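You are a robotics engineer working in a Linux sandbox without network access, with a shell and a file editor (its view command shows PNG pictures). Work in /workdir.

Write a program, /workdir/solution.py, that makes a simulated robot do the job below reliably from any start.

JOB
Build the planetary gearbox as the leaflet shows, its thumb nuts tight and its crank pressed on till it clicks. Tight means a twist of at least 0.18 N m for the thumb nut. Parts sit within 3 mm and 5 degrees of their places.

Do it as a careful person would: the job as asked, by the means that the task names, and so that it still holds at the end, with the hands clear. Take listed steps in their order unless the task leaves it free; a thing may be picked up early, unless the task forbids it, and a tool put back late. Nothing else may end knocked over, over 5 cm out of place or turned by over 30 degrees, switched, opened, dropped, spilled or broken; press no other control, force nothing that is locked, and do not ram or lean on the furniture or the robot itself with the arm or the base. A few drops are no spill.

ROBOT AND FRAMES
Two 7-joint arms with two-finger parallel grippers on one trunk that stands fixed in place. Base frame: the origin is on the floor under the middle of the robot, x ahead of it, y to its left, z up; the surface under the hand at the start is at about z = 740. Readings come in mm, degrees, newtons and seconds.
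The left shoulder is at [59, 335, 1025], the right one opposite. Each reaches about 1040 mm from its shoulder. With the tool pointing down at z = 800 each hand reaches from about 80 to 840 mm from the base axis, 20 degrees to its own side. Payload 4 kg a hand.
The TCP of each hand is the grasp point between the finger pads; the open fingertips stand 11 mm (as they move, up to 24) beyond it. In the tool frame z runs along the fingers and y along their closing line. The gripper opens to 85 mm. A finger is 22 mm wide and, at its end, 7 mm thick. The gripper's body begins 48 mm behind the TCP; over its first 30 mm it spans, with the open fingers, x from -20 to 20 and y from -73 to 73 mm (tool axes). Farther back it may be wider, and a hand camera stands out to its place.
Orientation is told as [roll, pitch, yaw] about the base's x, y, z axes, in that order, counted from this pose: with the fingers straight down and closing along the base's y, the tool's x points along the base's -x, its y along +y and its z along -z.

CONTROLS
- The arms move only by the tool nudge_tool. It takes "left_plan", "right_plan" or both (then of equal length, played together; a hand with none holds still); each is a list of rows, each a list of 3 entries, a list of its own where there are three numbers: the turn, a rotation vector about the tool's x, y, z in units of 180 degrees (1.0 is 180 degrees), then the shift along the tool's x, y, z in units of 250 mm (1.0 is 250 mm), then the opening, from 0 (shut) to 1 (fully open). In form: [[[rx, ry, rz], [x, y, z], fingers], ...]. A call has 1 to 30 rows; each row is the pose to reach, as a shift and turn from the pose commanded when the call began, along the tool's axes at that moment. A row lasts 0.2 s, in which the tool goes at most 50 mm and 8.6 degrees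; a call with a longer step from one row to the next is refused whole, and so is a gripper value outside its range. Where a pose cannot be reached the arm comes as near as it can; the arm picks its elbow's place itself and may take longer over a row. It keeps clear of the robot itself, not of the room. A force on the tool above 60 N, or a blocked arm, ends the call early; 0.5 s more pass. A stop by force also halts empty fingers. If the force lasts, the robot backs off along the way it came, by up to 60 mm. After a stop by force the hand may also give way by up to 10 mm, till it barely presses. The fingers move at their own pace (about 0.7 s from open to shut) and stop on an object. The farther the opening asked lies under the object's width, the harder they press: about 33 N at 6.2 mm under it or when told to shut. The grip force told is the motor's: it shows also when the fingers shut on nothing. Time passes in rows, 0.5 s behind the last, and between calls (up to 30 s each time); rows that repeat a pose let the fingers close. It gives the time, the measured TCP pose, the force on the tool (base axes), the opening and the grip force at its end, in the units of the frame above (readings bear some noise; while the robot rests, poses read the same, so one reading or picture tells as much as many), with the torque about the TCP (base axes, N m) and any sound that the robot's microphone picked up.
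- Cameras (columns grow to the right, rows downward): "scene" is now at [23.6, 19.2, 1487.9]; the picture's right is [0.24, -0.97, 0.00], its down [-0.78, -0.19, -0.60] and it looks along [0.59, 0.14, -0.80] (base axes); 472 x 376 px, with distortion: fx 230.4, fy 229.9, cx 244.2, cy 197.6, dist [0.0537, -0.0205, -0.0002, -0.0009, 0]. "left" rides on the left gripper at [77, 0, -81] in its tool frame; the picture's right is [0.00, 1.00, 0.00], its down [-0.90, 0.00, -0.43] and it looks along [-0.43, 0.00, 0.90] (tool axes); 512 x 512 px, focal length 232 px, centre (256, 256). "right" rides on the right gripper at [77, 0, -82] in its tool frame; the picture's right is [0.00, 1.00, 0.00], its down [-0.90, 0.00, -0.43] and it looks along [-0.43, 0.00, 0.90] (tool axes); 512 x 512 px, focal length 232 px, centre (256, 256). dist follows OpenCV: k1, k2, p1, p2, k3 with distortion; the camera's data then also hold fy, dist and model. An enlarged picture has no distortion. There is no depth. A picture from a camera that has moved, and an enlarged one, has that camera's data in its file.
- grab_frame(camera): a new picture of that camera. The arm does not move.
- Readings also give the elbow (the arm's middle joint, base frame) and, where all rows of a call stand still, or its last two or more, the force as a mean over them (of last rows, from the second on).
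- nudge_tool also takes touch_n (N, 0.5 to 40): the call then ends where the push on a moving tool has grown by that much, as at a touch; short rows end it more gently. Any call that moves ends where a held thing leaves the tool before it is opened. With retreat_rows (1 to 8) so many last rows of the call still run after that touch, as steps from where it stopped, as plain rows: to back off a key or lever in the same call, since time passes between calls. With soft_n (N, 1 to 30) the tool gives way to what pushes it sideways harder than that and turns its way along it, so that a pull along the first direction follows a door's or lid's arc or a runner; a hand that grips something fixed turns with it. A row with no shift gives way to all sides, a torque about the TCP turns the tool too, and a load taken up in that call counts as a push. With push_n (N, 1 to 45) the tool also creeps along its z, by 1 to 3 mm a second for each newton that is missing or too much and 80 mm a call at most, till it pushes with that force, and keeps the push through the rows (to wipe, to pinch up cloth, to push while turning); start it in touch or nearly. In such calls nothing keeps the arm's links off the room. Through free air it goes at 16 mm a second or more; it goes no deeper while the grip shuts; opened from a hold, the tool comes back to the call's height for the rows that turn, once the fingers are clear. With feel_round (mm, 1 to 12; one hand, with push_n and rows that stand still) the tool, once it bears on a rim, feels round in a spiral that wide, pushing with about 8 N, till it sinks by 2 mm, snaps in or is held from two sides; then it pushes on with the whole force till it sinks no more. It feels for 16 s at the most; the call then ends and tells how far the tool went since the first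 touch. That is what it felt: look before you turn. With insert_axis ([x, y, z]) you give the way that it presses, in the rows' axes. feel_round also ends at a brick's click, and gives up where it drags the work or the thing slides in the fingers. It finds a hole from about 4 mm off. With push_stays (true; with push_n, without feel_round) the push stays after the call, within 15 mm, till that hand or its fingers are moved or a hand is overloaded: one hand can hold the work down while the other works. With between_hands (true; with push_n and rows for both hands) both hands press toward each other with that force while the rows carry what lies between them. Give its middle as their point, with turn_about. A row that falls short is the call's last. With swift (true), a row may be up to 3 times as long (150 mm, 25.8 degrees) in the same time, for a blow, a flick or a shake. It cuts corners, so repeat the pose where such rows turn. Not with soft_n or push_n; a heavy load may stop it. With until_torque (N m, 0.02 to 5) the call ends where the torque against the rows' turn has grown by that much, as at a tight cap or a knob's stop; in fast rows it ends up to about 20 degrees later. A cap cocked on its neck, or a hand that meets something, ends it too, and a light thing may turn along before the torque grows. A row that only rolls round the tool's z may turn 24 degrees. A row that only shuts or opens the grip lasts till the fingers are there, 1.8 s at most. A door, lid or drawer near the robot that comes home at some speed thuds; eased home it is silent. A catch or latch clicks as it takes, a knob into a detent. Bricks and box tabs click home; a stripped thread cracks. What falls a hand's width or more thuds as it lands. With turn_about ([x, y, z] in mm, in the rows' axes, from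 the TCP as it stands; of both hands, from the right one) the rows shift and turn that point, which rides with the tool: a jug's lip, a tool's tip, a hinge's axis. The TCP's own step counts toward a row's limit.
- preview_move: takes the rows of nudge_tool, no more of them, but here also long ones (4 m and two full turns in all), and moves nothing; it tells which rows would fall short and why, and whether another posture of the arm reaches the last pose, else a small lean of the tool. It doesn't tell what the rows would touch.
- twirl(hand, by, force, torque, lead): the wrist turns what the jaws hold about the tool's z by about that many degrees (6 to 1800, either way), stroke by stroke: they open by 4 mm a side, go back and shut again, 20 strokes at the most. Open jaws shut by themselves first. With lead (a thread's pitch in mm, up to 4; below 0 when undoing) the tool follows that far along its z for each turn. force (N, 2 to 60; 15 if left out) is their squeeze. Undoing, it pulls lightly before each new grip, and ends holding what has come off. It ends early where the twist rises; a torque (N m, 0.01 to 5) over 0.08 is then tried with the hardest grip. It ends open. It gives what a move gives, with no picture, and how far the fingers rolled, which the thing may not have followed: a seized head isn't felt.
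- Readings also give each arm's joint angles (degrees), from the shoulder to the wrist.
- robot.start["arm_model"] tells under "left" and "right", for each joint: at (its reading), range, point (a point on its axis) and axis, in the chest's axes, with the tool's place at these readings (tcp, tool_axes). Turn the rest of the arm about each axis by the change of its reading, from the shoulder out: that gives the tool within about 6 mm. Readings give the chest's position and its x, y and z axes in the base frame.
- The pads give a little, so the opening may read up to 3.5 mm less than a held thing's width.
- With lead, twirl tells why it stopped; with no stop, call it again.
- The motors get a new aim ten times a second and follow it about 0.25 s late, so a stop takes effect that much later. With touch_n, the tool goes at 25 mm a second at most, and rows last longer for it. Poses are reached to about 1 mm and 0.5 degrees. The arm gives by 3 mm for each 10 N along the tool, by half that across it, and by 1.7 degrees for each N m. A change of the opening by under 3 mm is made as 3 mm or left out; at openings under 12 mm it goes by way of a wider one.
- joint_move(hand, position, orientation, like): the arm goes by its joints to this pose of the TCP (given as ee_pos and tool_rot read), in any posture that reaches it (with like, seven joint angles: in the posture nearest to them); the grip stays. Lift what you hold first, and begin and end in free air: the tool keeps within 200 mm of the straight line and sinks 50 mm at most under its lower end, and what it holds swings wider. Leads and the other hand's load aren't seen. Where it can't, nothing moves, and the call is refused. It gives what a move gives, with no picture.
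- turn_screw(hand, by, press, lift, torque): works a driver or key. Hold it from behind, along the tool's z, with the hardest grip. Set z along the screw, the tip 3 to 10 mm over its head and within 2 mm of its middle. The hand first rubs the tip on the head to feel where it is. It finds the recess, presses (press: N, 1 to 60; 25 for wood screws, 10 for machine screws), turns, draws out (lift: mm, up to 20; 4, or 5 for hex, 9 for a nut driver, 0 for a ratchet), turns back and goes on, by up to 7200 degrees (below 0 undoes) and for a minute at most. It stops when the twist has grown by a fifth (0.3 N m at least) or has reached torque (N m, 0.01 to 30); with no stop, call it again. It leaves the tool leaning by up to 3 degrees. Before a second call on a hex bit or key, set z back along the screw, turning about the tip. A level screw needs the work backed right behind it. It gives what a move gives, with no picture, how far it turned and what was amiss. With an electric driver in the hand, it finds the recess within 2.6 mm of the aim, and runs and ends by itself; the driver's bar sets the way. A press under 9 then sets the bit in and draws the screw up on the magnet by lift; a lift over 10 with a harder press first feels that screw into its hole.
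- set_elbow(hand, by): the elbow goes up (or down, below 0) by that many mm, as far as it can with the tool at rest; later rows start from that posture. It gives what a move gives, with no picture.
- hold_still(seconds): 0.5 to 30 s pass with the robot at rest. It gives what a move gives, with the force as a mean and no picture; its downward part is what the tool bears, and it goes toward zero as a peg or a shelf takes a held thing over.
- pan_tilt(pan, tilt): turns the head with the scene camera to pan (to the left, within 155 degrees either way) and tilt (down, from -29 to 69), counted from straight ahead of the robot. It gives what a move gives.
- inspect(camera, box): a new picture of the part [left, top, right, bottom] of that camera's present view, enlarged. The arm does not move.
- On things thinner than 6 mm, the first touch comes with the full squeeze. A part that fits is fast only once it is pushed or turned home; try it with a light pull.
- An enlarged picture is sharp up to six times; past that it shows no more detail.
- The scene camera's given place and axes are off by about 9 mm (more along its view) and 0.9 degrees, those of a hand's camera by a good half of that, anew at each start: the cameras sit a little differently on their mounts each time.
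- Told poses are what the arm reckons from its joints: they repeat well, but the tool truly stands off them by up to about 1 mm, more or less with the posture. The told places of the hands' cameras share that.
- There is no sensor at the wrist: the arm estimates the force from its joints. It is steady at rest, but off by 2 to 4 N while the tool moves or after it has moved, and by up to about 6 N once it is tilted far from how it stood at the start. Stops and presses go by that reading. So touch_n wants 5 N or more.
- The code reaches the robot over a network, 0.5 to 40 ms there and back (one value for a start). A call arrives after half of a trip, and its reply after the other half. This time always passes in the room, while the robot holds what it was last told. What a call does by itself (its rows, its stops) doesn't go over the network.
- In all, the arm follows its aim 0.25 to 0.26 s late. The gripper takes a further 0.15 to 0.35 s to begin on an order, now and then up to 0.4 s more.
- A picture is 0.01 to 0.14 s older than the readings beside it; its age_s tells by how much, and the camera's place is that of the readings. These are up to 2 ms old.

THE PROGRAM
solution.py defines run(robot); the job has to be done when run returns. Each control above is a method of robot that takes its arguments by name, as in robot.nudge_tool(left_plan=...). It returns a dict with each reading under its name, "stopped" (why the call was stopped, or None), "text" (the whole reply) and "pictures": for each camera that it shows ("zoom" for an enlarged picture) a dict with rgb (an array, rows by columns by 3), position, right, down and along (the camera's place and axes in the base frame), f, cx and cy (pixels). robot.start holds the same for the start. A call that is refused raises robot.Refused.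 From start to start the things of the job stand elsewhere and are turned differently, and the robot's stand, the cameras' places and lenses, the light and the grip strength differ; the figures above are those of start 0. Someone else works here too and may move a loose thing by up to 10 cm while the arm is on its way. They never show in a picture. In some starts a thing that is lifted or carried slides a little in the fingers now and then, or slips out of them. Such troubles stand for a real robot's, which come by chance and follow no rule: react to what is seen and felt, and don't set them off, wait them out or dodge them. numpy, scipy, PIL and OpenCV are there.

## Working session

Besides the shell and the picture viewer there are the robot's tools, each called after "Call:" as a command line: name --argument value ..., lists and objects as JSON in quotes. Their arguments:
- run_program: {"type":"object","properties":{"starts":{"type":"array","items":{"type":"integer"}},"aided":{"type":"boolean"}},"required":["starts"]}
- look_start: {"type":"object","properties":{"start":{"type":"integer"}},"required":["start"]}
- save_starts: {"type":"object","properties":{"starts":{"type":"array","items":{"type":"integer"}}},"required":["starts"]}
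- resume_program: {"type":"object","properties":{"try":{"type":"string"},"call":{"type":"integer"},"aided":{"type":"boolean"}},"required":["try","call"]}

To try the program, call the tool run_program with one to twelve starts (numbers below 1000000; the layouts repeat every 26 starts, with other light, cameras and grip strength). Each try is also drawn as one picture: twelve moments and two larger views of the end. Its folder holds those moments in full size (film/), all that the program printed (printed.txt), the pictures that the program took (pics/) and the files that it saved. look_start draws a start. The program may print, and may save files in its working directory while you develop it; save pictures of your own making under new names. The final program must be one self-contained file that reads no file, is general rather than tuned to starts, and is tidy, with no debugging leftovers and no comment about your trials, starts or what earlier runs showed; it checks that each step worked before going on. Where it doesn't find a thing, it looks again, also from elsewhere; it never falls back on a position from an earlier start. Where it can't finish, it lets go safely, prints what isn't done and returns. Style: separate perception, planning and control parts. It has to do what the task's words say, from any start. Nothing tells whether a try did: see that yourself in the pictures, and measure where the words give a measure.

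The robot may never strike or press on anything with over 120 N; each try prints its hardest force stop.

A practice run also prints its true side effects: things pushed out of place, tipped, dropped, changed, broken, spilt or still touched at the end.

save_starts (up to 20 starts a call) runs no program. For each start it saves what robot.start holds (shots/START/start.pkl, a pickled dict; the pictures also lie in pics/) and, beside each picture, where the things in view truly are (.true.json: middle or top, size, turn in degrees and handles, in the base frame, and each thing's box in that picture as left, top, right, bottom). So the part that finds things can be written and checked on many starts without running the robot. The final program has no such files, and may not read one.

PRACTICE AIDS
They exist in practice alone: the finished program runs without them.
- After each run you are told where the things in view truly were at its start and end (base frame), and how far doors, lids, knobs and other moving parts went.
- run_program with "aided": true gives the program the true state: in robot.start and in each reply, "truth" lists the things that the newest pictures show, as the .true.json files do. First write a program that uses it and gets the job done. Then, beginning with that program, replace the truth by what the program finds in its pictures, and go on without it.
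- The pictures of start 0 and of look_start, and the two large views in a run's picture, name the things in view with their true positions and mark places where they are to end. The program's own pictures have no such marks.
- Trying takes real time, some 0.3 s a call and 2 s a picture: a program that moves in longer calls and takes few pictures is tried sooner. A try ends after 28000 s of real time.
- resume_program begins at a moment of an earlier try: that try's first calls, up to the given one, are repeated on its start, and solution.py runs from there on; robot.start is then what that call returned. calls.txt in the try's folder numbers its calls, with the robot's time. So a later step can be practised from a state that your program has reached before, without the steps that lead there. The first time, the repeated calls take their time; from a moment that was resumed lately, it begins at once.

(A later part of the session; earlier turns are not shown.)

```bash
cd /workdir && cat src/d_fit.py src/e_stray.py
```

```text
# ======================================================================================
# Perception: pictures, and fitting a shape's edges to them
# ======================================================================================

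class Picture:
    """A hand camera's picture, with the pose and the opening that the hand had."""

    def __init__(self, data, arm, tool, opening):
        self.rgb = np.ascontiguousarray(data["rgb"])
        self.f, self.centre = data["f"], np.array([data["cx"], data["cy"]]) - 0.5
        self.arm, self.tool, self.opening = arm, tool, opening
        self.size = np.array(self.rgb.shape[1::-1])
        self._smooth = {}

    @property
    def camera(self):
        return self.tool @ self.arm.mount

    def project(self, points):
        local = self.camera.local(points)
        return self.centre + self.f * local[..., :2] / np.maximum(local[..., 2:], 1e-3)

    def on_level(self, pixels, z):
        """Where the rays through these pixels meet the height z."""
        flat = (np.asarray(pixels, float) - self.centre) / self.f
        rays = np.concatenate([flat, np.ones_like(flat[..., :1])], axis=-1) @ self.camera.R.T
        return self.camera.p + rays * (z - self.camera.p[2]) / np.minimum(rays[..., 2:], -1e-3)

    def shows(self, pixels, border=0):
        return ((pixels >= border) & (pixels <= self.size - 1 - border)).all(-1)

    def pixel_size(self, point):
        return float(self.camera.local(point)[2]) / self.f

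    def colours(self, pixels, blur=1.0):
        """Colours at an array of pixels of two axes."""
        if blur not in self._smooth:
            self._smooth[blur] = cv2.GaussianBlur(self.rgb.astype(np.float32), (0, 0), blur)
        pixels = pixels.astype(np.float32)
        return cv2.remap(self._smooth[blur], pixels[..., 0], pixels[..., 1], cv2.INTER_LINEAR,
                         borderMode=cv2.BORDER_REPLICATE)

    def contrast(self, pixels, normals, blur):
        """How strongly the colour changes across the given lines, from 0 to 1."""
        ahead = self.colours(pixels + normals * blur, blur)
        behind = self.colours(pixels - normals * blur, blur)
        step = np.linalg.norm(ahead - behind, axis=-1) / np.sqrt((ahead + behind).mean(-1) + 40)
        return step ** 2 / (step ** 2 + 0.8 ** 2)


class Trace:
    """The edges of a shape that one picture should show, and the edges found near them."""

    def __init__(self, shape, pose, picture, others=()):
        self.picture, self.clarity = picture, shape.clarity
        eye = picture.camera.p
        points, directions = shape.edges_seen_from(pose.local(eye))
        keep = picture.shows(picture.project(pose.apply(points)), 3)
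        rays = points - pose.local(eye)
        keep &= np.abs((rays * directions).sum(1)) < 0.97 * np.linalg.norm(rays, axis=1)
        for other, at in (*others, *finger_solids(picture.tool, picture.opening)):
            keep[keep] = ~other.hides(at.local(pose.apply(points[keep])), at.local(eye),
                                      0.6 if other is FINGER else -0.09)
        self.points, self.directions = points[keep], directions[keep]
        self.aim(pose)

    def aim(self, pose):
        world = pose.apply(self.points)
        self.pixels = self.picture.project(world)
        along = self.picture.project(world + 0.05 * self.directions @ pose.R.T) - self.pixels
        self.normals = along[:, ::-1] * [1, -1] / np.linalg.norm(along, axis=1, keepdims=True)

    def scan(self, pose, reach):
        """Finds the edges within reach (mm) across each sample."""
        self.aim(pose)
        self.pixel = self.picture.pixel_size(pose.apply(self.points.mean(0)))
        count = int(reach / self.pixel) + 3
        offsets = np.arange(-count, count + 1.0)
        colours = self.picture.colours(self.pixels[:, None] + self.normals[:, None] * offsets[:, None])
        step = np.linalg.norm(colours[:, 2:] - colours[:, :-2], axis=2) / np.sqrt(2 * colours[:, 1:-1].mean(2) + 40)
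        before, here, after = step[:, :-2], step[:, 1:-1], step[:, 2:]
        peak = (here > before) & (here >= after)
        curve = np.minimum(before - 2 * here + after, -1e-6)
        self.offsets = offsets[2:-2] + np.where(peak, 0.5 * (before - after) / curve, 0)
        self.strengths = peak * here ** 3 / (here ** 3 + 0.6 ** 3)

    def residuals(self, pose, width):
        """For each sample: the way (mm) to its edge, the edge's weight, and the direction that closes the way."""
        camera = self.picture.camera
        world = pose.apply(self.points)
        moved = ((self.picture.project(world) - self.pixels) * self.normals).sum(1)
        gaps = self.offsets - moved[:, None]
        weights = self.strengths * np.exp(-0.5 * (gaps / max(width / self.pixel, 0.7)) ** 2)
        total = weights.sum(1)
        local = camera.local(world)
        pull = np.c_[self.normals, -(self.normals * local[:, :2]).sum(1) / local[:, 2]] @ camera.R.T
        gap = (weights * gaps).sum(1) / np.maximum(total, 1e-9) * local[:, 2] / self.picture.f
        return gap, total / (total + 0.2), pull

    def support(self, pose):
        """The share of the samples that lie on an edge."""
        return float(np.mean(self.residuals(pose, 0.1)[1])) / self.clarity if len(self.points) else 0.0

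    @staticmethod
    def evidence(shape, pose, picture, others=()):
        """How much a picture speaks for a pose: edges that are found count for it, and missing ones against it."""
        trace = Trace(shape, pose, picture, others)
        if len(trace.points) <= 10:
            return 0.0
        trace.scan(pose, 0.6)
        return len(trace.points) * (trace.support(pose) - 0.45)


def narrowing(reach):
    """Matching widths (mm) from coarse to fine."""
    return np.geomspace(reach / 2, 0.08, 22)


def fit_pose(shape, pose, pictures, spread, reach=1.0, others=(), about=None):
    """Refines a pose from the edges in the pictures; returns it with the share of edges found.

    spread tells how far it may be off along x, y, z (mm) and about them (degrees); 0 holds it.
    """
    spread = np.r_[spread[:3], np.radians(spread[3:])]
    free = spread > 0
    pivot = shape.middle if about is None else about
    total = np.zeros(6)
    for search in (reach, min(reach, 0.4)):
        traces = [trace for trace in (Trace(shape, pose, p, others) for p in pictures) if len(trace.points) > 10]
        if not traces:
            return pose, 0.0
        for trace in traces:
            trace.scan(pose, search * 1.5)
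        for width in narrowing(search):
            centre = pose.apply(pivot)
            normal, right = np.diag(spread[free] ** -2), -total[free] / spread[free] ** 2
            for trace in traces:
                gap, weight, pull = trace.residuals(pose, width)
                rows = np.c_[pull, np.cross(pose.apply(trace.points) - centre, pull)][:, free]
                weight = weight / 0.4 ** 2
                normal += rows.T @ (rows * weight[:, None])
                right += rows.T @ (gap * weight)
            step = np.zeros(6)
            step[free] = np.linalg.solve(normal, right)
            total += step
            pose = pose.turned(Rotation.from_rotvec(step[3:]).as_matrix(), centre).shifted(step[:3])
    return pose, float(np.mean([trace.support(pose) for trace in traces]))


def search_pose(shape, pose, picture, shifts, turns=(0.0,), others=(), axis=UP, about=None):
    """The best of a grid of poses: each of the shifts with each of the turns about the axis."""
    shifts = np.asarray(shifts, float)
    pixel = picture.pixel_size(pose.apply(shape.middle))
    steps = np.linalg.norm(shifts[1:] - shifts[0], axis=1)
    blur = max(1.0, round(0.4 * steps.min() / pixel)) if len(steps) else 1.5
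    best, traced_at = (-1.0, pose), math.inf
    for angle in turns:
        turned = pose.turned(turn(axis, angle), about)
        if abs(angle - traced_at) > 7:
            trace, traced_at = Trace(shape, turned, picture, others), angle
        if len(trace.points) < 10:
            continue
        trace.aim(turned)
        some = slice(None, None, max(1, len(trace.points) // 350))
        pixels = picture.project(turned.apply(trace.points[some])[None] + shifts[:, None])
        scores = picture.contrast(pixels, trace.normals[some], blur).mean(1)
        if scores.max() > best[0]:
            best = (float(scores.max()), turned.shifted(shifts[scores.argmax()]))
    return best[1], best[0]


def shift_grid(reach, step, first=(1, 0, 0), second=(0, 1, 0)):
    line = np.arange(-round(reach / step), round(reach / step) + 1) * step
    return np.array([a * np.asarray(first) + b * np.asarray(second) for a in line for b in line])



# ======================================================================================
# Perception: a part that has fallen on or against the gearbox, and may lie there any way
# ======================================================================================

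class OddEdges:
    """The edges of a picture that the known solids don't account for, as one distance map for each direction."""

    DIRECTIONS = 8

    def __init__(self, picture, solids):
        self.picture = picture
        smooth = cv2.GaussianBlur(np.sqrt(picture.rgb + np.float32(20)), (0, 0), 1.1)
        across, down = cv2.Sobel(smooth, -1, 1, 0), cv2.Sobel(smooth, -1, 0, 1)
        slopes = np.arctan2(2 * (across * down).sum(2), (across ** 2 - down ** 2).sum(2)) / 2
        edges = cv2.Canny((across * 100).astype(np.int16), (down * 100).astype(np.int16), 60, 110, L2gradient=True) > 0
        traces = [Trace(*solid, picture, [other for other in solids if other is not solid]) for solid in solids]
        pixels, normals = np.vstack([trace.pixels for trace in traces]), np.vstack([trace.normals for trace in traces])
        edges &= ~grown(finger_mask(picture), 3)
        self.gaps = []
        for angle in np.arange(self.DIRECTIONS) * math.pi / self.DIRECTIONS:
            known = np.zeros(edges.shape, bool)
            columns, rows = np.rint(pixels[np.abs(normals @ [math.cos(angle), math.sin(angle)]) > 0.7]).astype(int).T
            known[rows, columns] = True
            odd = edges & (np.abs(np.cos(slopes - angle)) > 0.92) & ~grown(known, 3)
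            gaps = cv2.distanceTransform((~odd).astype(np.uint8), cv2.DIST_L2, 3)
            self.gaps.append(np.pad(gaps, 1, constant_values=100))
        self.gaps = np.array(self.gaps)

    def nearness(self, points, directions, width):
        """From 0 to 1, how near edge samples in the camera's frame lie to odd edges of their direction; width is in mm."""
        flat = points[..., :2] / points[..., 2:]
        along = directions[..., :2] - flat * directions[..., 2:]
        way = np.rint(np.arctan2(along[..., 0], -along[..., 1]) * (self.DIRECTIONS / math.pi)).astype(int) % self.DIRECTIONS
        pixels = flat * self.picture.f + (self.picture.centre + 1.5).astype(np.float32)
        pixels = np.clip(pixels, 0, self.picture.size[0] + 1).astype(int)
        return np.maximum(1 - self.gaps[way, pixels[..., 1], pixels[..., 0]] * points[..., 2] / (self.picture.f * width), 0)


class StraySearch:
    """Looks for a part in any pose: many random poses each climb to where their edges match, and the best stay."""

    ROUNDS = ((7.0, 4000, 25), (4.5, 1500, 60), (2.8, 500, 150), (1.5, 200, 200))

    def __init__(self, kind, pictures, solids):
        self.kind, self.pictures, self.solids = kind, pictures, solids
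        self.random = np.random.default_rng()
        self.maps = [OddEdges(picture, solids) for picture in pictures]
        self.sides = Rotation.random(260, self.random).apply(UP).astype(np.float32)
        shape, samples = kind.shape, []
        for side in self.sides:
            points, directions = shape.edges_seen_from(shape.middle + 200 * side)
            some = np.linspace(0, len(points) - 1, 56).astype(int)
            samples.append((points[some] - shape.middle, directions[some]))
        self.points, self.directions = np.array(samples, np.float32).swapaxes(0, 1)

    def scores(self, axes, middles, width):
        total = 0
        for odd in self.maps:
            camera = odd.picture.camera
            seen_axes = (axes.swapaxes(1, 2) @ camera.R).astype(np.float32)
            seen_middles = camera.local(middles).astype(np.float32)
            side = ((seen_axes @ -seen_middles[..., None])[..., 0] @ self.sides.T).argmax(1)
            points = self.points[side] @ seen_axes + seen_middles[:, None]
            total += odd.nearness(points, self.directions[side] @ seen_axes, width).mean(1)
        return total

    def guesses(self, centre, reach, count):
        """Random poses: half of them flat on the table or the plate, and half anyhow."""
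        kind, random, half = self.kind, self.random, count // 2
        lying = Rotation.from_matrix([kind.tumbled(tumble, 0) for tumble in (0, *kind.tumbles)])
        yaws = Rotation.from_euler("z", random.uniform(0, 360, (half, 1)), degrees=True)
        flat = yaws * lying[random.integers(len(lying), size=half)]
        axes = Rotation.concatenate([flat, Rotation.random(half, random)]).as_matrix()
        lowest = np.r_[random.choice([0, PLATE_TOP], half), random.uniform(0, 7, half) ** 2]
        heights = TABLE_Z + lowest - (axes[:, 2] @ (kind.shape.points[::9] - kind.shape.middle).T).min(1)
        return axes, np.c_[centre[:2] + random.uniform(-1, 1, (count, 2)) * reach, heights]

    def varied(self, axes, middles, width):
        """The poses shaken a little: each about some point of the part, or about its axis."""
        shape, random, count = self.kind.shape, self.random, len(axes)
        spread = width * random.uniform(0.1, 0.7, (count, 1))
        turns = Rotation.from_rotvec(random.normal(size=(count, 3)) * spread / shape.radius).as_matrix()
        pivots = (axes @ (random.choice(shape.points, count) - shape.middle)[..., None])[..., 0]
        shifts = random.normal(size=(count, 3)) * spread * random.uniform(0, 0.9, (count, 1))
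        if self.kind.period:
            spun = random.random(count) < 0.15
            pivots[spun], shifts[spun] = -axes[spun] @ shape.middle, 0
            turns[spun] = Rotation.from_rotvec(axes[spun, :, 2] * random.normal(0, 0.6, (spun.sum(), 1))).as_matrix()
        return turns @ axes, middles + pivots - (turns @ pivots[..., None])[..., 0] + shifts

    def candidates(self, centre, reach):
        """Unlike poses that match well, the best first."""
        batches = [self.guesses(centre, reach, 5000) for _ in range(60)]
        scores = np.concatenate([self.scores(*batch, self.ROUNDS[0][0]) for batch in batches])
        axes, middles = (np.concatenate(part) for part in zip(*batches))
        for width, keep, climbs in self.ROUNDS:
            best = np.argsort(-scores)[:keep]
            axes, middles = axes[best], middles[best]
            scores = self.scores(axes, middles, width)
            for _ in range(climbs):
                new_axes, new_middles = self.varied(axes, middles, width)
                new_scores = self.scores(new_axes, new_middles, width)
                better = new_scores > scores
                axes[better], middles[better], scores[better] = new_axes[better], new_middles[better], new_scores[better]
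        best = np.argsort(-scores)
        axes, middles = axes[best], middles[best]
        chosen = []
        for R, middle in zip(axes, middles):
            if not any(math.dist(middle, other) < 4 and R[:, 2] @ other_R[:, 2] > 0.95 for other_R, other in chosen):
                chosen.append((R, middle))
                yield Pose(middle - R @ self.kind.shape.middle, R)

    def refined(self, pose):
        """A pose fitted to the pictures, and how much they speak for it; a part neither floats nor lies within another."""
        shape = self.kind.shape
        pose, _ = fit_pose(shape, pose, self.pictures, (2, 2, 2, 5, 5, 5), 1.6, self.solids)
        points = pose.apply(shape.points)
        room = min([points[:, 2].min() - TABLE_Z] + [other.distance(at.local(points)).min() for other, at in self.solids])
        if not -2 < room < 3.5:
            return pose, 0.0
        return pose, sum(Trace.evidence(shape, pose, picture, self.solids) for picture in self.pictures)

    def find(self, centre, reach):
        """The part, within reach (mm) of a point, or None. Either end of a bearing or a spacer may count as its top."""
        poses = itertools.islice(self.candidates(centre, reach), 12)
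        pose, evidence = max(map(self.refined, poses), key=lambda found: found[1])
        if self.kind in (BEARING, SPACER) and pose.lean > 90:
            pose = pose @ Pose(UP * self.kind.height, turn((1, 0, 0), 180))
        return Thing(self.kind, pose) if evidence > 70 else None
```

```bash
cd /workdir && cat src/g_control.py src/a_head.py
```

```text
# ======================================================================================
# Control: one arm with its gripper and its camera
# ======================================================================================

class Setback(Exception):
    """Something did not go as planned, and can be tried again. The places tell where to look."""

    def __init__(self, message, *places):
        super().__init__(message)
        self.places = places


class Arm:
    FULL_OPENING = 85.0
    ELBOW_UP = [0, 20, 0, 90, 0, 70, 0]

    def __init__(self, robot, side):
        self.robot, self.side = robot, side
        self.sounds, self.missed, self.at_rest = [], [], True
        start = robot.start
        mounting, hinge = np.asarray(start["arm_model"][side]["point"])[:2]
        self.shoulder = start["chest position"] + np.r_[mounting[:2], hinge[2]] @ np.asarray(start["chest axes"])
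        self.read(start)
        self.opening, self.load, self.held_width = self.width, None, 0.0
        self.lens = start["pictures"][side]
        axes = np.array([self.lens["right"], self.lens["down"], self.lens["along"]], float).T
        self.mount = self.pose.inverse() @ Pose(self.lens["position"], Rotation.from_matrix(axes).as_matrix())
        aside = 50 * np.sign(self.shoulder[1])
        self.rest = Pose(self.shoulder + 390 * heading(aside) - 55 * UP, attitude(aside))

    def read(self, reply):
        turned = Rotation.from_euler("xyz", reply[self.side + "_tool_rot"], degrees=True).as_matrix()
        self.pose = Pose(reply[self.side + "_ee_pos"], turned @ TOOL_DOWN)
        self.width = float(reply[self.side + "_width"])
        self.reply = reply

    def call(self, control, **arguments):
        """Uses a control that moves or holds the arm; returns why it was stopped, or None."""
        try:
            self.read(getattr(self.robot, control)(**arguments))
        except self.robot.Refused as refusal:
            raise Setback(f"the {self.side} arm refused: {refusal}") from refusal
        self.sounds.append(str(self.reply.get("heard") or ""))
        self.at_rest = control == "hold_still"
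        return self.reply["stopped"]

    def follow(self, poses, **options):
        """Goes through the poses, one a row, as far as the arm reaches; returns why it was stopped, or None."""
        fingers = min(self.opening / self.FULL_OPENING, 1.0)
        while poses and self.is_at(poses[0], 50, 8.6):
            steps = (self.pose.inverse() @ pose for pose in poses[:30])
            rows = [[(rotation_vector(step.R) / 180).tolist(), (step.p / 250).tolist(), fingers]
                    for step in itertools.takewhile(lambda step: angle_between(step.R, np.eye(3)) < 170, steps)]
            if self.call("nudge_tool", **{self.side + "_plan": rows}, **options):
                return self.reply["stopped"]
            poses = poses[len(rows):]
        return None

    def move(self, *goals, step=44.0, **options):
        way = [self.pose]
        for goal in goals:
            way += straight_way(self, way[-1], goal, step)
        return self.follow(way[1:], **options)

    def go(self, goal, step=25.0):
        """Moves, and makes up what is left over: after a push, the arm's aim lies beyond where it stands."""
        for _ in range(4):
            if self.is_at(goal, 1.5, 0.8):
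                break
            stopped = self.move(goal, step=step)
            if stopped:
                return stopped
        return None

    def feel_toward(self, goal, force=8.0):
        """Moves slowly; True if it ended at a touch. The tool is left barely pressing."""
        if self.move(goal, step=2.2, touch_n=force):
            return True
        lag = self.pose.p - goal.p
        touched = np.linalg.norm(lag) > 2.0
        if touched:
            self.move(self.pose.shifted(0.8 * lag))
        return touched

    def push(self, force, **options):
        """Pushes along the fingers."""
        self.follow([self.pose] * 6, push_n=force, **options)

    def twirl(self, angle, torque):
        """Screws the held thing in; returns the twist (N m) that stopped it, or 0."""
        stopped = self.call("twirl", hand=self.side, by=angle, lead=THREAD_PITCH, torque=torque) or ""
        self.opening = self.width
        told = re.search(r"(\d+\.\d+) N m", stopped)
        if "nothing" in stopped:
            raise Setback("the fingers found nothing to turn", self.pose.p)
        return float(told[1]) if told else torque if "torque" in stopped else 0.0

    @property
    def lowest(self):
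        """The height of the lowest point of the fingertips or of the load."""
        tips = self.pose.apply([[side, 0, fingertip(self.width)] for side in (-11, 11)])
        return float(np.vstack([tips, self.pose.apply(self.load.points) if self.load else tips])[:, 2].min())

    def is_at(self, pose, distance=6.0, angle=2.5):
        return np.linalg.norm(self.pose.p - pose.p) < distance and angle_between(self.pose.R, pose.R) < angle

    @property
    def is_contorted(self):
        """Whether the elbow has wandered far from the top, or the shoulder or the wrist is turned over backward."""
        elbow, joints = elbow_and_wrist(self.shoulder, self.pose)[0], self.reply[self.side + "_joint angles"]
        return math.dist(elbow, self.reply[self.side + "_elbow"]) > 170 or abs(joints[0]) > 115 or joints[5] < 0

    def set_fingers(self, opening):
        self.opening = opening
        self.follow([self.pose] * 2)

    def take_usual_posture(self):
        """Goes by the joints to the place of rest, with the elbow up and the wrist in mid-range."""
        angles = Rotation.from_matrix(self.rest.R @ TOOL_DOWN).as_euler("xyz", degrees=True)
        self.call("joint_move", hand=self.side, position=self.rest.p.tolist(), orientation=angles.tolist(),
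                  like=self.ELBOW_UP)

    @property
    def whole_view(self):
        return Picture(self.lens, self, self.pose, self.width)

    def picture(self, centre, side):
        """An enlarged picture of a square of the camera's view, taken once the arm has come to rest."""
        if not self.at_rest:
            self.call("hold_still", seconds=1.0)
        size = self.whole_view.size
        side = round(np.clip(side, size[0] / 6 + 1, size[0]))
        left, top = np.clip(np.round(centre - side / 2), 0, size - side).astype(int).tolist()
        reply = self.robot.inspect(camera=self.side, box=[left, top, left + side, top + side])
        return Picture(reply["pictures"]["zoom"], self, self.pose, self.width)

    def picture_of(self, points, margin):
        """An enlarged picture that holds the points, with a margin in mm."""
        view = self.whole_view
        pixels = np.clip(view.project(points), 0, view.size)
        low, high = pixels.min(0), pixels.max(0)
        return self.picture((low + high) / 2, (high - low).max() + 2 * margin / view.pixel_size(points.mean(0)))

    def overview(self, point):
        """A wide picture of the table round a point, kept above the fingers as far as may be."""
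        return Overview(self.picture(self.whole_view.project(point) - [0, 63], 300))
"""Builds the planetary gearbox of the leaflet.

The hand cameras survey the table. Each part is then fetched, stood upright if need be, lowered by feel
onto its pin and seen to sit there before the next one is begun; whatever goes amiss is looked for and tried again.

The file's parts: geometry and the shapes of the kit; perception; planning; control; the job.
Lengths are in mm, angles in degrees, forces in N.
"""
import contextlib
import copy
import functools
import itertools
import math
import re

import cv2
import numpy as np
from scipy import ndimage, optimize
from scipy.spatial.transform import Rotation


# ======================================================================================
# Geometry
# ======================================================================================

TABLE_Z, TABLE_FAR = 740.0, 1000.0
UP = np.array([0.0, 0.0, 1.0])
TOOL_DOWN = np.diag([-1.0, 1.0, -1.0])


def turn(axis, angle):
    """Rotation matrix about an axis."""
    axis = np.asarray(axis, float)
    return Rotation.from_rotvec(axis / np.linalg.norm(axis) * angle, degrees=True).as_matrix()


def rotation_vector(matrix):
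    return Rotation.from_matrix(matrix).as_rotvec(degrees=True)


def angle_between(a, b):
    """Angle of the turn that takes one rotation matrix to another."""
    return float(np.linalg.norm(rotation_vector(a.T @ b)))


def wrap(angle, period=360.0):
    return (angle + period / 2) % period - period / 2


def heading(angle):
    """Level unit vector at an angle from the x axis."""
    return np.array([math.cos(math.radians(angle)), math.sin(math.radians(angle)), 0.0])


def bearing_of(vector):
    return math.degrees(math.atan2(vector[1], vector[0]))


def level_distance(a, b):
    return math.hypot(a[0] - b[0], a[1] - b[1])


class Pose:
    """A rigid placement: rotation matrix R and origin p."""

    def __init__(self, p=(0.0, 0.0, 0.0), R=None):
        self.p = np.array(p, float)
        self.R = np.eye(3) if R is None else np.array(R, float)

    @staticmethod
    def upright(p, yaw=0.0):
        return Pose(p, turn(UP, yaw))

    def __matmul__(self, other):
        return Pose(self.apply(other.p), self.R @ other.R)

    def apply(self, points):
        return np.asarray(points, float) @ self.R.T + self.p

    def local(self, points):
        return (np.asarray(points, float) - self.p) @ self.R

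    def inverse(self):
        return Pose(-self.R.T @ self.p, self.R.T)

    def shifted(self, shift):
        return Pose(self.p + shift, self.R)

    def raised(self, height):
        return self.shifted(UP * height)

    def turned(self, rotation, about=None):
        about = self.p if about is None else np.asarray(about, float)
        return Pose(about + rotation @ (self.p - about), rotation @ self.R)

    @property
    def yaw(self):
        return math.degrees(math.atan2(self.R[1, 0] - self.R[0, 1], self.R[0, 0] + self.R[1, 1]))

    @property
    def lean(self):
        """Angle of the z axis from the vertical."""
        return math.degrees(math.acos(np.clip(self.R[2, 2], -1, 1)))


def attitude(facing, tilt=(0.0, 0.0, 0.0)):
    """Tool axes with the camera's side facing one way, and the fingers tilted by a level rotation vector."""
    return Rotation.from_rotvec(tilt, degrees=True).as_matrix() @ turn(UP, facing + 180) @ TOOL_DOWN


def split_attitude(axes):
    """The facing and the tilt that attitude() takes to give these tool axes."""
    axis = np.cross(-UP, axes[:, 2])
    sine = np.linalg.norm(axis)
    tilt = axis / max(sine, 1e-9) * math.degrees(math.atan2(sine, -axes[2, 2]))
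    return bearing_of(Rotation.from_rotvec(-tilt, degrees=True).apply(axes[:, 0])), tilt


def tilt_toward(direction, angle):
    """The tilt that swings the fingertips toward a direction."""
    return heading(direction - 90) * angle


def turn_to_vertical(direction):
    """The least turn that makes a direction point up."""
    axis = np.cross(direction, UP)
    sine = np.linalg.norm(axis)
    return Rotation.from_rotvec(axis / max(sine, 1e-9) * math.atan2(sine, direction[2])).as_matrix()


def upright_axes(axes):
    """The nearest axes whose z is vertical."""
    return turn(UP, Pose(R=axes).yaw)
```

```bash
cd /workdir && cat src/e_spot.py
```

```text
# ======================================================================================
# Perception: the table, the parts that lie on it, and what else stands there
# ======================================================================================

CAMERA_DOUBT = 28.0


class Thing:
    """A part as it was last seen. Its rating tells how well it was seen."""

    def __init__(self, kind, pose, rating=1.0):
        self.kind, self.pose, self.rating = kind, pose, rating

    @property
    def solid(self):
        return self.kind.shape, self.pose

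    @property
    def middle(self):
        return self.pose.apply(self.kind.shape.middle)

    @property
    def points(self):
        return self.pose.apply(self.kind.shape.points)


def disc(radius):
    return cv2.getStructuringElement(cv2.MORPH_ELLIPSE, (2 * radius + 1, 2 * radius + 1))


def grown(mask, radius):
    return cv2.dilate(mask.astype(np.uint8), disc(radius)) > 0


def opened(mask, radius):
    return cv2.morphologyEx(mask.astype(np.uint8), cv2.MORPH_OPEN, disc(radius)) > 0


def closed(mask, radius):
    return ~opened(~mask, radius)


def outline_of(picture, shape, pose):
    """The convex outline that a shape has in a picture."""
    return cv2.convexHull(np.clip(picture.project(pose.apply(shape.points)), -2000, 2000).astype(np.float32))


def silhouette(picture, shape, pose):
    corners = np.rint(outline_of(picture, shape, pose)).astype(np.int32)
    return cv2.fillConvexPoly(np.zeros(picture.size[::-1], np.uint8), corners, 1) > 0


def finger_mask(picture):
    return np.any([silhouette(picture, *finger) for finger in finger_solids(picture.tool, picture.opening)], axis=0)


def centroid(outline):
    moments = cv2.moments(outline)
    return np.array([moments["m10"], moments["m01"]]) / max(moments["m00"], 1e-6)


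def overlap(first, second):
    """The area that two convex outlines share, as a part of the area that they cover."""
    shared = cv2.intersectConvexConvex(first, second)[0]
    return max(shared, 0.0) / (cv2.contourArea(first) + cv2.contourArea(second) - shared)


def touching(mask, seeds):
    """The connected pieces of a mask that hold one of the seeds."""
    labels = cv2.connectedComponents(mask.astype(np.uint8))[1]
    return mask & np.isin(labels, labels[mask & seeds])


class Overview:
    """A picture from high above, split into the bare table and patches of the kit's colours."""

    HUES = {"red": (-25, 14), "orange": (14, 36), "yellow": (36, 75), "teal": (140, 195), "blue": (195, 260)}

    def __init__(self, picture):
        self.picture = picture
        logs = cv2.GaussianBlur(np.log(picture.rgb + np.float32(10)), (0, 0), 1.4)
        slope = np.sqrt((cv2.Sobel(logs, -1, 1, 0) ** 2 + cv2.Sobel(logs, -1, 0, 1) ** 2).mean(2)) / 8
        flat = ~grown(slope > max(0.014, 3.2 * np.percentile(slope, 35)), 1)
        labels = cv2.connectedComponents(flat.astype(np.uint8), connectivity=4)[1]
        short_of_wall = picture.on_level(np.dstack(np.indices(flat.shape)[::-1]), TABLE_Z)[..., 0] < TABLE_FAR
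        table = labels == np.bincount(labels[flat & short_of_wall], minlength=1).argmax()
        red, green, blue = np.moveaxis(logs - self.spread_out(logs, table), 2, 0)
        light = (red + green + blue) / 3
        across, up = red - (green + blue) / 2, (green - blue) * math.sqrt(0.75)
        self.tint, hue = np.hypot(across, up), np.degrees(np.arctan2(up, across))
        shade = (slope < 0.05) & (self.tint < 0.15) & (light < 0.06) & (light > -0.55)
        for _ in range(8):
            table |= grown(table, 1) & shade
        self.bare = closed(table, 2)
        coloured = ~self.bare & (self.tint > 0.33)
        self.masks = {name: coloured & ((hue - low) % 360 < high - low) for name, (low, high) in self.HUES.items()}
        plain = ~self.bare & ~grown(opened(coloured, 1), 3)
        self.masks["white"] = opened(plain & (light > 0.13), 1)
        dark = plain & (light < -0.42)
        collars = touching(self.masks["yellow"], grown(opened(dark, 1), 5))
        black = opened(closed(dark | grown(collars, 3) & ~self.bare, 2), 3)
        handle = touching(black, grown(opened(self.masks["red"], 2), 7))
        self.masks["red"] = closed(self.masks["red"] | handle, 4)
        self.masks["black"] = black & ~handle
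        islands = opened(~self.bare, 4)
        self.masks["steel"] = ~grown(~islands | touching(islands, opened(coloured, 1) | opened(black, 8)), 2)
        self.masks["grey"] = opened(~self.bare, 22)

    @staticmethod
    def spread_out(values, known):
        """A smooth field through the values that are known."""
        known = known.astype(np.float32)
        small = [cv2.resize(a, None, fx=1 / 8, fy=1 / 8, interpolation=cv2.INTER_AREA)
                 for a in (values * known[..., None], known)]
        total, weight = [cv2.GaussianBlur(a, (0, 0), 3) + 0.01 * cv2.GaussianBlur(a, (0, 0), 15) for a in small]
        return cv2.resize(total / (weight[..., None] + 1e-9), known.shape[::-1])

    def patches(self, colour):
        """Hulls of the patches of a colour that lie whole in the picture, with table round them."""
        mask = closed(self.masks[colour], 2) if colour in self.HUES else self.masks[colour]
        for outline in cv2.findContours(mask.astype(np.uint8), cv2.RETR_EXTERNAL, cv2.CHAIN_APPROX_NONE)[0]:
            if cv2.contourArea(outline) > 50 and self.picture.shows(outline, 2).all():
                hull = cv2.convexHull(outline.astype(np.float32))
                rim, along = sample_polygon(hull[:, 0], 3)
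                columns, rows = np.clip(rim + 11 * along[:, ::-1] * [1, -1], 0, self.picture.size - 1).astype(int).T
                if self.bare[rows, columns].mean() > 0.45:
                    yield hull

    def rules_out(self, thing):
        """Whether the picture shows bare table where a thing should be."""
        pixels = self.picture.project(thing.points)
        columns, rows = np.rint(np.clip(pixels, 0, self.picture.size - 1)).astype(int).T
        return (self.picture.shows(pixels) & self.bare[rows, columns]).mean() > 0.85

    def parts(self, kinds):
        found = []
        for colour in self.masks:
            for patch in self.patches(colour):
                guesses = [self.explain(patch, kind) for kind in kinds if colour in kind.colours]
                found += sorted(filter(None, guesses), key=lambda thing: -thing.rating)[:1]
        return found

    def likely_poses(self, patch, kind, tumble):
        """The few poses, in one way of lying, whose outlines are most like the patch."""
        picture, ranked = self.picture, []
        middle = picture.on_level(centroid(patch), TABLE_Z + kind.shape.middle[2])
        for yaw in np.arange(0, 360 if tumble % 180 else kind.period if kind.outline_turns else 1, 7.5):
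            pose = kind.resting(kind.tumbled(tumble, yaw), middle)
            pose = pose.shifted(middle - picture.on_level(centroid(outline_of(picture, kind.shape, pose)), middle[2]))
            ranked.append((overlap(patch, outline_of(picture, kind.shape, pose)), yaw, pose))
        chosen, period = [], 360 if tumble else kind.period or 360
        for share, yaw, pose in sorted(ranked, key=lambda entry: -entry[0]):
            if share > 0.45 and all(abs(wrap(yaw - other, period)) > 70 for other, _ in chosen):
                chosen.append((yaw, pose))
        return [pose for _, pose in chosen[:4]]

    def explain(self, patch, kind):
        """The part of this kind that accounts for the patch, if there is one."""
        best = Thing(kind, None, 0.3)
        for tumble in (0, *kind.tumbles):
            for pose in self.likely_poses(patch, kind, tumble):
                pose, support = settle(kind, pose, self.picture, 4 + kind.radius / 12, 8 if kind.outline_turns else 30)
                rating = support * math.sqrt(overlap(patch, outline_of(self.picture, kind.shape, pose)))
                if rating > best.rating + (0.05 if tumble else 0):
                    best = Thing(kind, pose, rating)
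            if best.rating > 0.5 and kind is not CRANK:
                break
        return best if best.pose else None


def steps_within(span, step):
    return np.linspace(-span, span, 2 * math.ceil(span / step) + 1)


def settle(kind, pose, picture, reach, turns=0.0, others=()):
    """Finds a part that rests within reach (mm) and so many degrees of a pose; also gives the share of edges found."""
    level = abs(pose.R[2, 2]) > 0.94
    period = (kind.period or 0) if level else 360
    step = max(reach / 5, 0.5)
    turn_step = np.clip(math.degrees(1.5 * step / kind.shape.radius), 2, 10)
    pose, _ = search_pose(kind.shape, pose, picture, shift_grid(reach, step),
                          steps_within(min(turns, period / 2), turn_step), others, about=pose.apply(kind.shape.middle))
    if not level and kind.period and not kind.outline_turns:
        pose, _ = search_pose(kind.shape, pose, picture, shift_grid(step, step / 2), steps_within(kind.period / 2, 4),
                              others, axis=pose.R[:, 2])
    return fit_pose(kind.shape, pose, [picture], (3, 3, 0, 0, 0, 5 if period else 0), max(1.5 * step, 1), others)


def turned_over(kind, pose, picture, others):
    """The part's pose if it is seen to lie end for end from the given one; else None."""
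    axes = kind.at_rest(pose.R @ turn((1, 0, 0), 180))
    if 180 not in kind.tumbles or axes[:, 2] @ pose.R[:, 2] > -0.85:
        return None
    other, _ = settle(kind, kind.resting(axes, pose.apply(kind.shape.middle)), picture, 6, 16, others)
    for_other, for_given = (Trace.evidence(kind.shape, way, picture, others) for way in (other, pose))
    return other if for_other > max(for_given, 0) else None


def with_hexagon_right(pose, picture):
    """The sun's pose, turned on by a tooth where its hexagon says so."""
    ways = (pose, pose @ Pose.upright((0, 0, 0), 30))
    return max(ways, key=lambda way: Trace.evidence(SUN_HEXAGON, way, picture))


def fit_held(kind, pose, picture, others=()):
    """Finds a part in the fingers, where it may have rolled, slid or swung; also gives the share of edges found."""
    tool, spin = picture.tool, 3 if kind.period else 0
    kept = fit_pose(kind.shape, pose, [picture], (0.5, 0.5, 0.1, 0.2, 0.2, spin), 1.2, others)
    if kept[1] < 0.6 and kind in (PLANET, SUN, CRANK) and pose.lean < 10:
        rolled, _ = search_pose(kind.shape, pose, picture, shift_grid(1, 0.5), steps_within(15, 1.5), others, pose.R[:, 2])
        rolled = fit_pose(kind.shape, rolled, [picture], (0.5, 0.5, 0.1, 0.2, 0.2, spin), 1.2, others)
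        kept = rolled if rolled[1] > kept[1] + 0.15 else kept
    pinch = tool.apply([0, 0, fingertip(picture.opening) - 4])
    slid = pose
    for reach, step, swing, swing_step in ((9, 1.0, 24, 4), (1.5, 0.3, 3, 1)):
        shifts, swings = shift_grid(reach, step, tool.R[:, 0], tool.R[:, 2]), steps_within(swing, swing_step)
        slid, _ = search_pose(kind.shape, slid, picture, shifts, swings, others, tool.R[:, 1], pinch)
    slid = fit_pose(kind.shape, slid, [picture], (1, 1, 1, 1.5, 1.5, spin), 1.0, others)
    sideways = abs((slid[0].apply(pose.local(pinch)) - pinch) @ tool.R[:, 0])
    return slid if slid[1] > kept[1] + 0.07 + 0.025 * sideways else kept


def fit_on_pin(kind, seat, travel, picture, others):
    """Finds a part on the pin through its seat, at any height up to the pin's tip; also gives the share of edges found."""
    turns = steps_within(min(kind.period or 0, 30) / 2, 2)
    heights = np.arange(-1.2, travel + 2, 0.3)[:, None] * UP
    anywhere, _ = search_pose(kind.shape, seat, picture, heights, turns, others)
    seated, _ = search_pose(kind.shape, seat, picture, heights[:9], turns, others)
    spread = (0.1, 0.1, 0.3, 0.5, 0.5, 3 if kind.period else 0)
    anywhere, seated = (fit_pose(kind.shape, pose, [picture], spread, 0.8, others) for pose in (anywhere, seated))
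    return anywhere if anywhere[1] > seated[1] + 0.05 else seated


def fit_carrier(shape, pose, picture, others):
    """How far the carrier, with what it bears, has turned from a pose."""
    def refined(start):
        return fit_pose(shape, start, [picture], (0, 0, 0, 0, 0, 5), 1.2, others, about=np.zeros(3))

    best, support = refined(pose)
    if support < 0.6:
        found, _ = search_pose(shape, pose, picture, [np.zeros(3)], steps_within(CARRIER.period / 2, 2), others)
        found, better = refined(found)
        best = found if better > support + 0.05 else best
    return wrap(best.yaw - pose.yaw)


def fit_hexagon(sun, picture):
    """How far the sun's hexagon has turned from a pose; also gives the share of edges found."""
    pose, _ = search_pose(SUN_HEXAGON, sun, picture, shift_grid(1.2, 0.3), steps_within(SUN.period / 2, 3))
    pose, support = fit_pose(SUN_HEXAGON, pose, [picture], (0.5, 0.5, 0.3, 0, 0, 3), 0.5)
    return wrap(pose.yaw - sun.yaw), support


class ObstacleMap:
    """How high things that are not of the kit may stand over each cell of the table.

    Whatever lies on the way from a camera to a bit of bare table is free. The only tall things
    are leaflets on stands, whose fronts lean away from the robot.
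    """

    CELL, CEILING, UNSEEN = 5.0, 350.0, 70.0
    FRONT_STEP, FRONT_SLOPE = 45.0, 2.2
    TABLE_EDGE = 300.0
    LOW, HIGH = np.array([150.0, -650.0]), np.array([1150.0, 800.0])

    def __init__(self):
        xs, ys = (np.arange(low, high + 1, self.CELL) for low, high in zip(self.LOW, self.HIGH))
        self.cells = np.stack(np.meshgrid(xs, ys, indexing="ij"), -1)
        self.free_from = np.full(self.cells.shape[:2], self.CEILING)
        self.seen = np.zeros(self.cells.shape[:2], bool)
        self._room = None

    def carve(self, overview, solids):
        """Takes in a picture; the given solids are accounted for elsewhere, and count as table."""
        picture, bare = overview.picture, overview.bare.copy()
        for shape, pose in solids:
            bare |= grown(silhouette(picture, shape, pose), 7)
        taken = opened(~bare, 3)
        fingers = grown(finger_mask(picture), 12)
        for height in np.arange(0, self.CEILING - 40, 10):
            pixels = picture.project(np.dstack([self.cells, np.full(self.cells.shape[:2], TABLE_Z + height)]))
            columns, rows = np.moveaxis(np.rint(np.clip(pixels, 0, picture.size - 1)).astype(int), 2, 0)
            shown = picture.shows(pixels) & ~fingers[rows, columns]
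            self.free_from = np.where(shown & ~taken[rows, columns], np.minimum(self.free_from, height), self.free_from)
            self.seen |= shown
        self._room = None

    def block(self, points):
        """Notes that something unknown was felt under these points."""
        self.free_from[self.index(points)] = self.FRONT_STEP
        self._room = None

    @property
    def heights(self):
        heights = np.where(self.seen, self.free_from, self.UNSEEN) * (self.cells[..., 0] > self.TABLE_EDGE)
        rows = np.arange(len(heights))[:, None]
        behind_front = rows - np.maximum.accumulate(np.where((heights == 0) | ~self.seen, rows, 0), axis=0)
        leaning_front = self.FRONT_STEP + self.FRONT_SLOPE * self.CELL * behind_front
        return np.minimum(heights, np.maximum(leaning_front, ~self.seen * self.UNSEEN))

    def index(self, points):
        cells = np.rint((points[:, :2] - self.LOW) / self.CELL).astype(int)
        return tuple(np.clip(cells, 0, np.subtract(self.seen.shape, 1)).T)

    def room(self, points):
        """The distance from the nearest of the points to an obstacle."""
        if self._room is None:
            filled = np.arange(0, self.CEILING, self.CELL) < self.heights[..., None]
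            self._room = (ndimage.distance_transform_edt(~filled).astype(np.float32) - 0.5) * self.CELL
        places = (points - np.r_[self.LOW, TABLE_Z]).T / self.CELL
        return float(ndimage.map_coordinates(self._room, places, order=1, mode="nearest").min())

    def is_bare(self, points):
        """Whether the table was seen bare under all of the points."""
        return not self.free_from[self.index(points)].any()


def sight_top(thing, picture):
    """Where, in its own frame, a camera of doubtful place sees the top of a standing part; or None."""
    kind, fits = thing.kind, []
    ray = (thing.middle - picture.camera.p) / math.dist(thing.middle, picture.camera.p)
    for farther in (0, -9, 9, -18, 18):
        pose = thing.pose.shifted(ray * farther)
        pose, _ = search_pose(kind.shape, pose, picture, shift_grid(CAMERA_DOUBT, 2), steps_within(6 * kind.outline_turns, 3))
        pose, _ = settle(kind, pose, picture, 4, turns=4 if kind.outline_turns else 30)
        fits.append(fit_pose(kind.shape, pose, [picture], (2, 2, 8, 0, 0, 3 if kind.period else 0), 2.0))
        if fits[-1][1] > 0.7:
            break
    pose, support = max(fits, key=lambda fit: fit[1])
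    return picture.camera.local(pose.apply(UP * kind.height)) if support > 0.55 else None


def calibrate_mount(arm, sightings, height):
    """Where the camera truly sits on the hand, and the largest miss (mm) that this leaves.

    sightings pairs tool poses with where the camera saw one fixed point, which is at the given height.
    """
    told = arm.mount

    def mount_for(x):
        return told @ Pose(x[:3], Rotation.from_rotvec(x[3:6], degrees=True).as_matrix())

    def misses(x):
        for tool, seen in sightings:
            miss = (tool @ mount_for(x)).local([x[6], x[7], height]) - seen
            ray = seen / np.linalg.norm(seen)
            yield miss - 0.93 * ray * (miss @ ray)

    start = np.r_[np.zeros(6), np.mean([(tool @ told).apply(seen) for tool, seen in sightings], axis=0)[:2]]
    best = optimize.least_squares(lambda x: np.r_[np.ravel(list(misses(x))) / 0.12, x[:3] / 5, x[3:6] / 0.8], start).x
    return mount_for(best), float(np.linalg.norm(list(misses(best)), axis=1).max())
```

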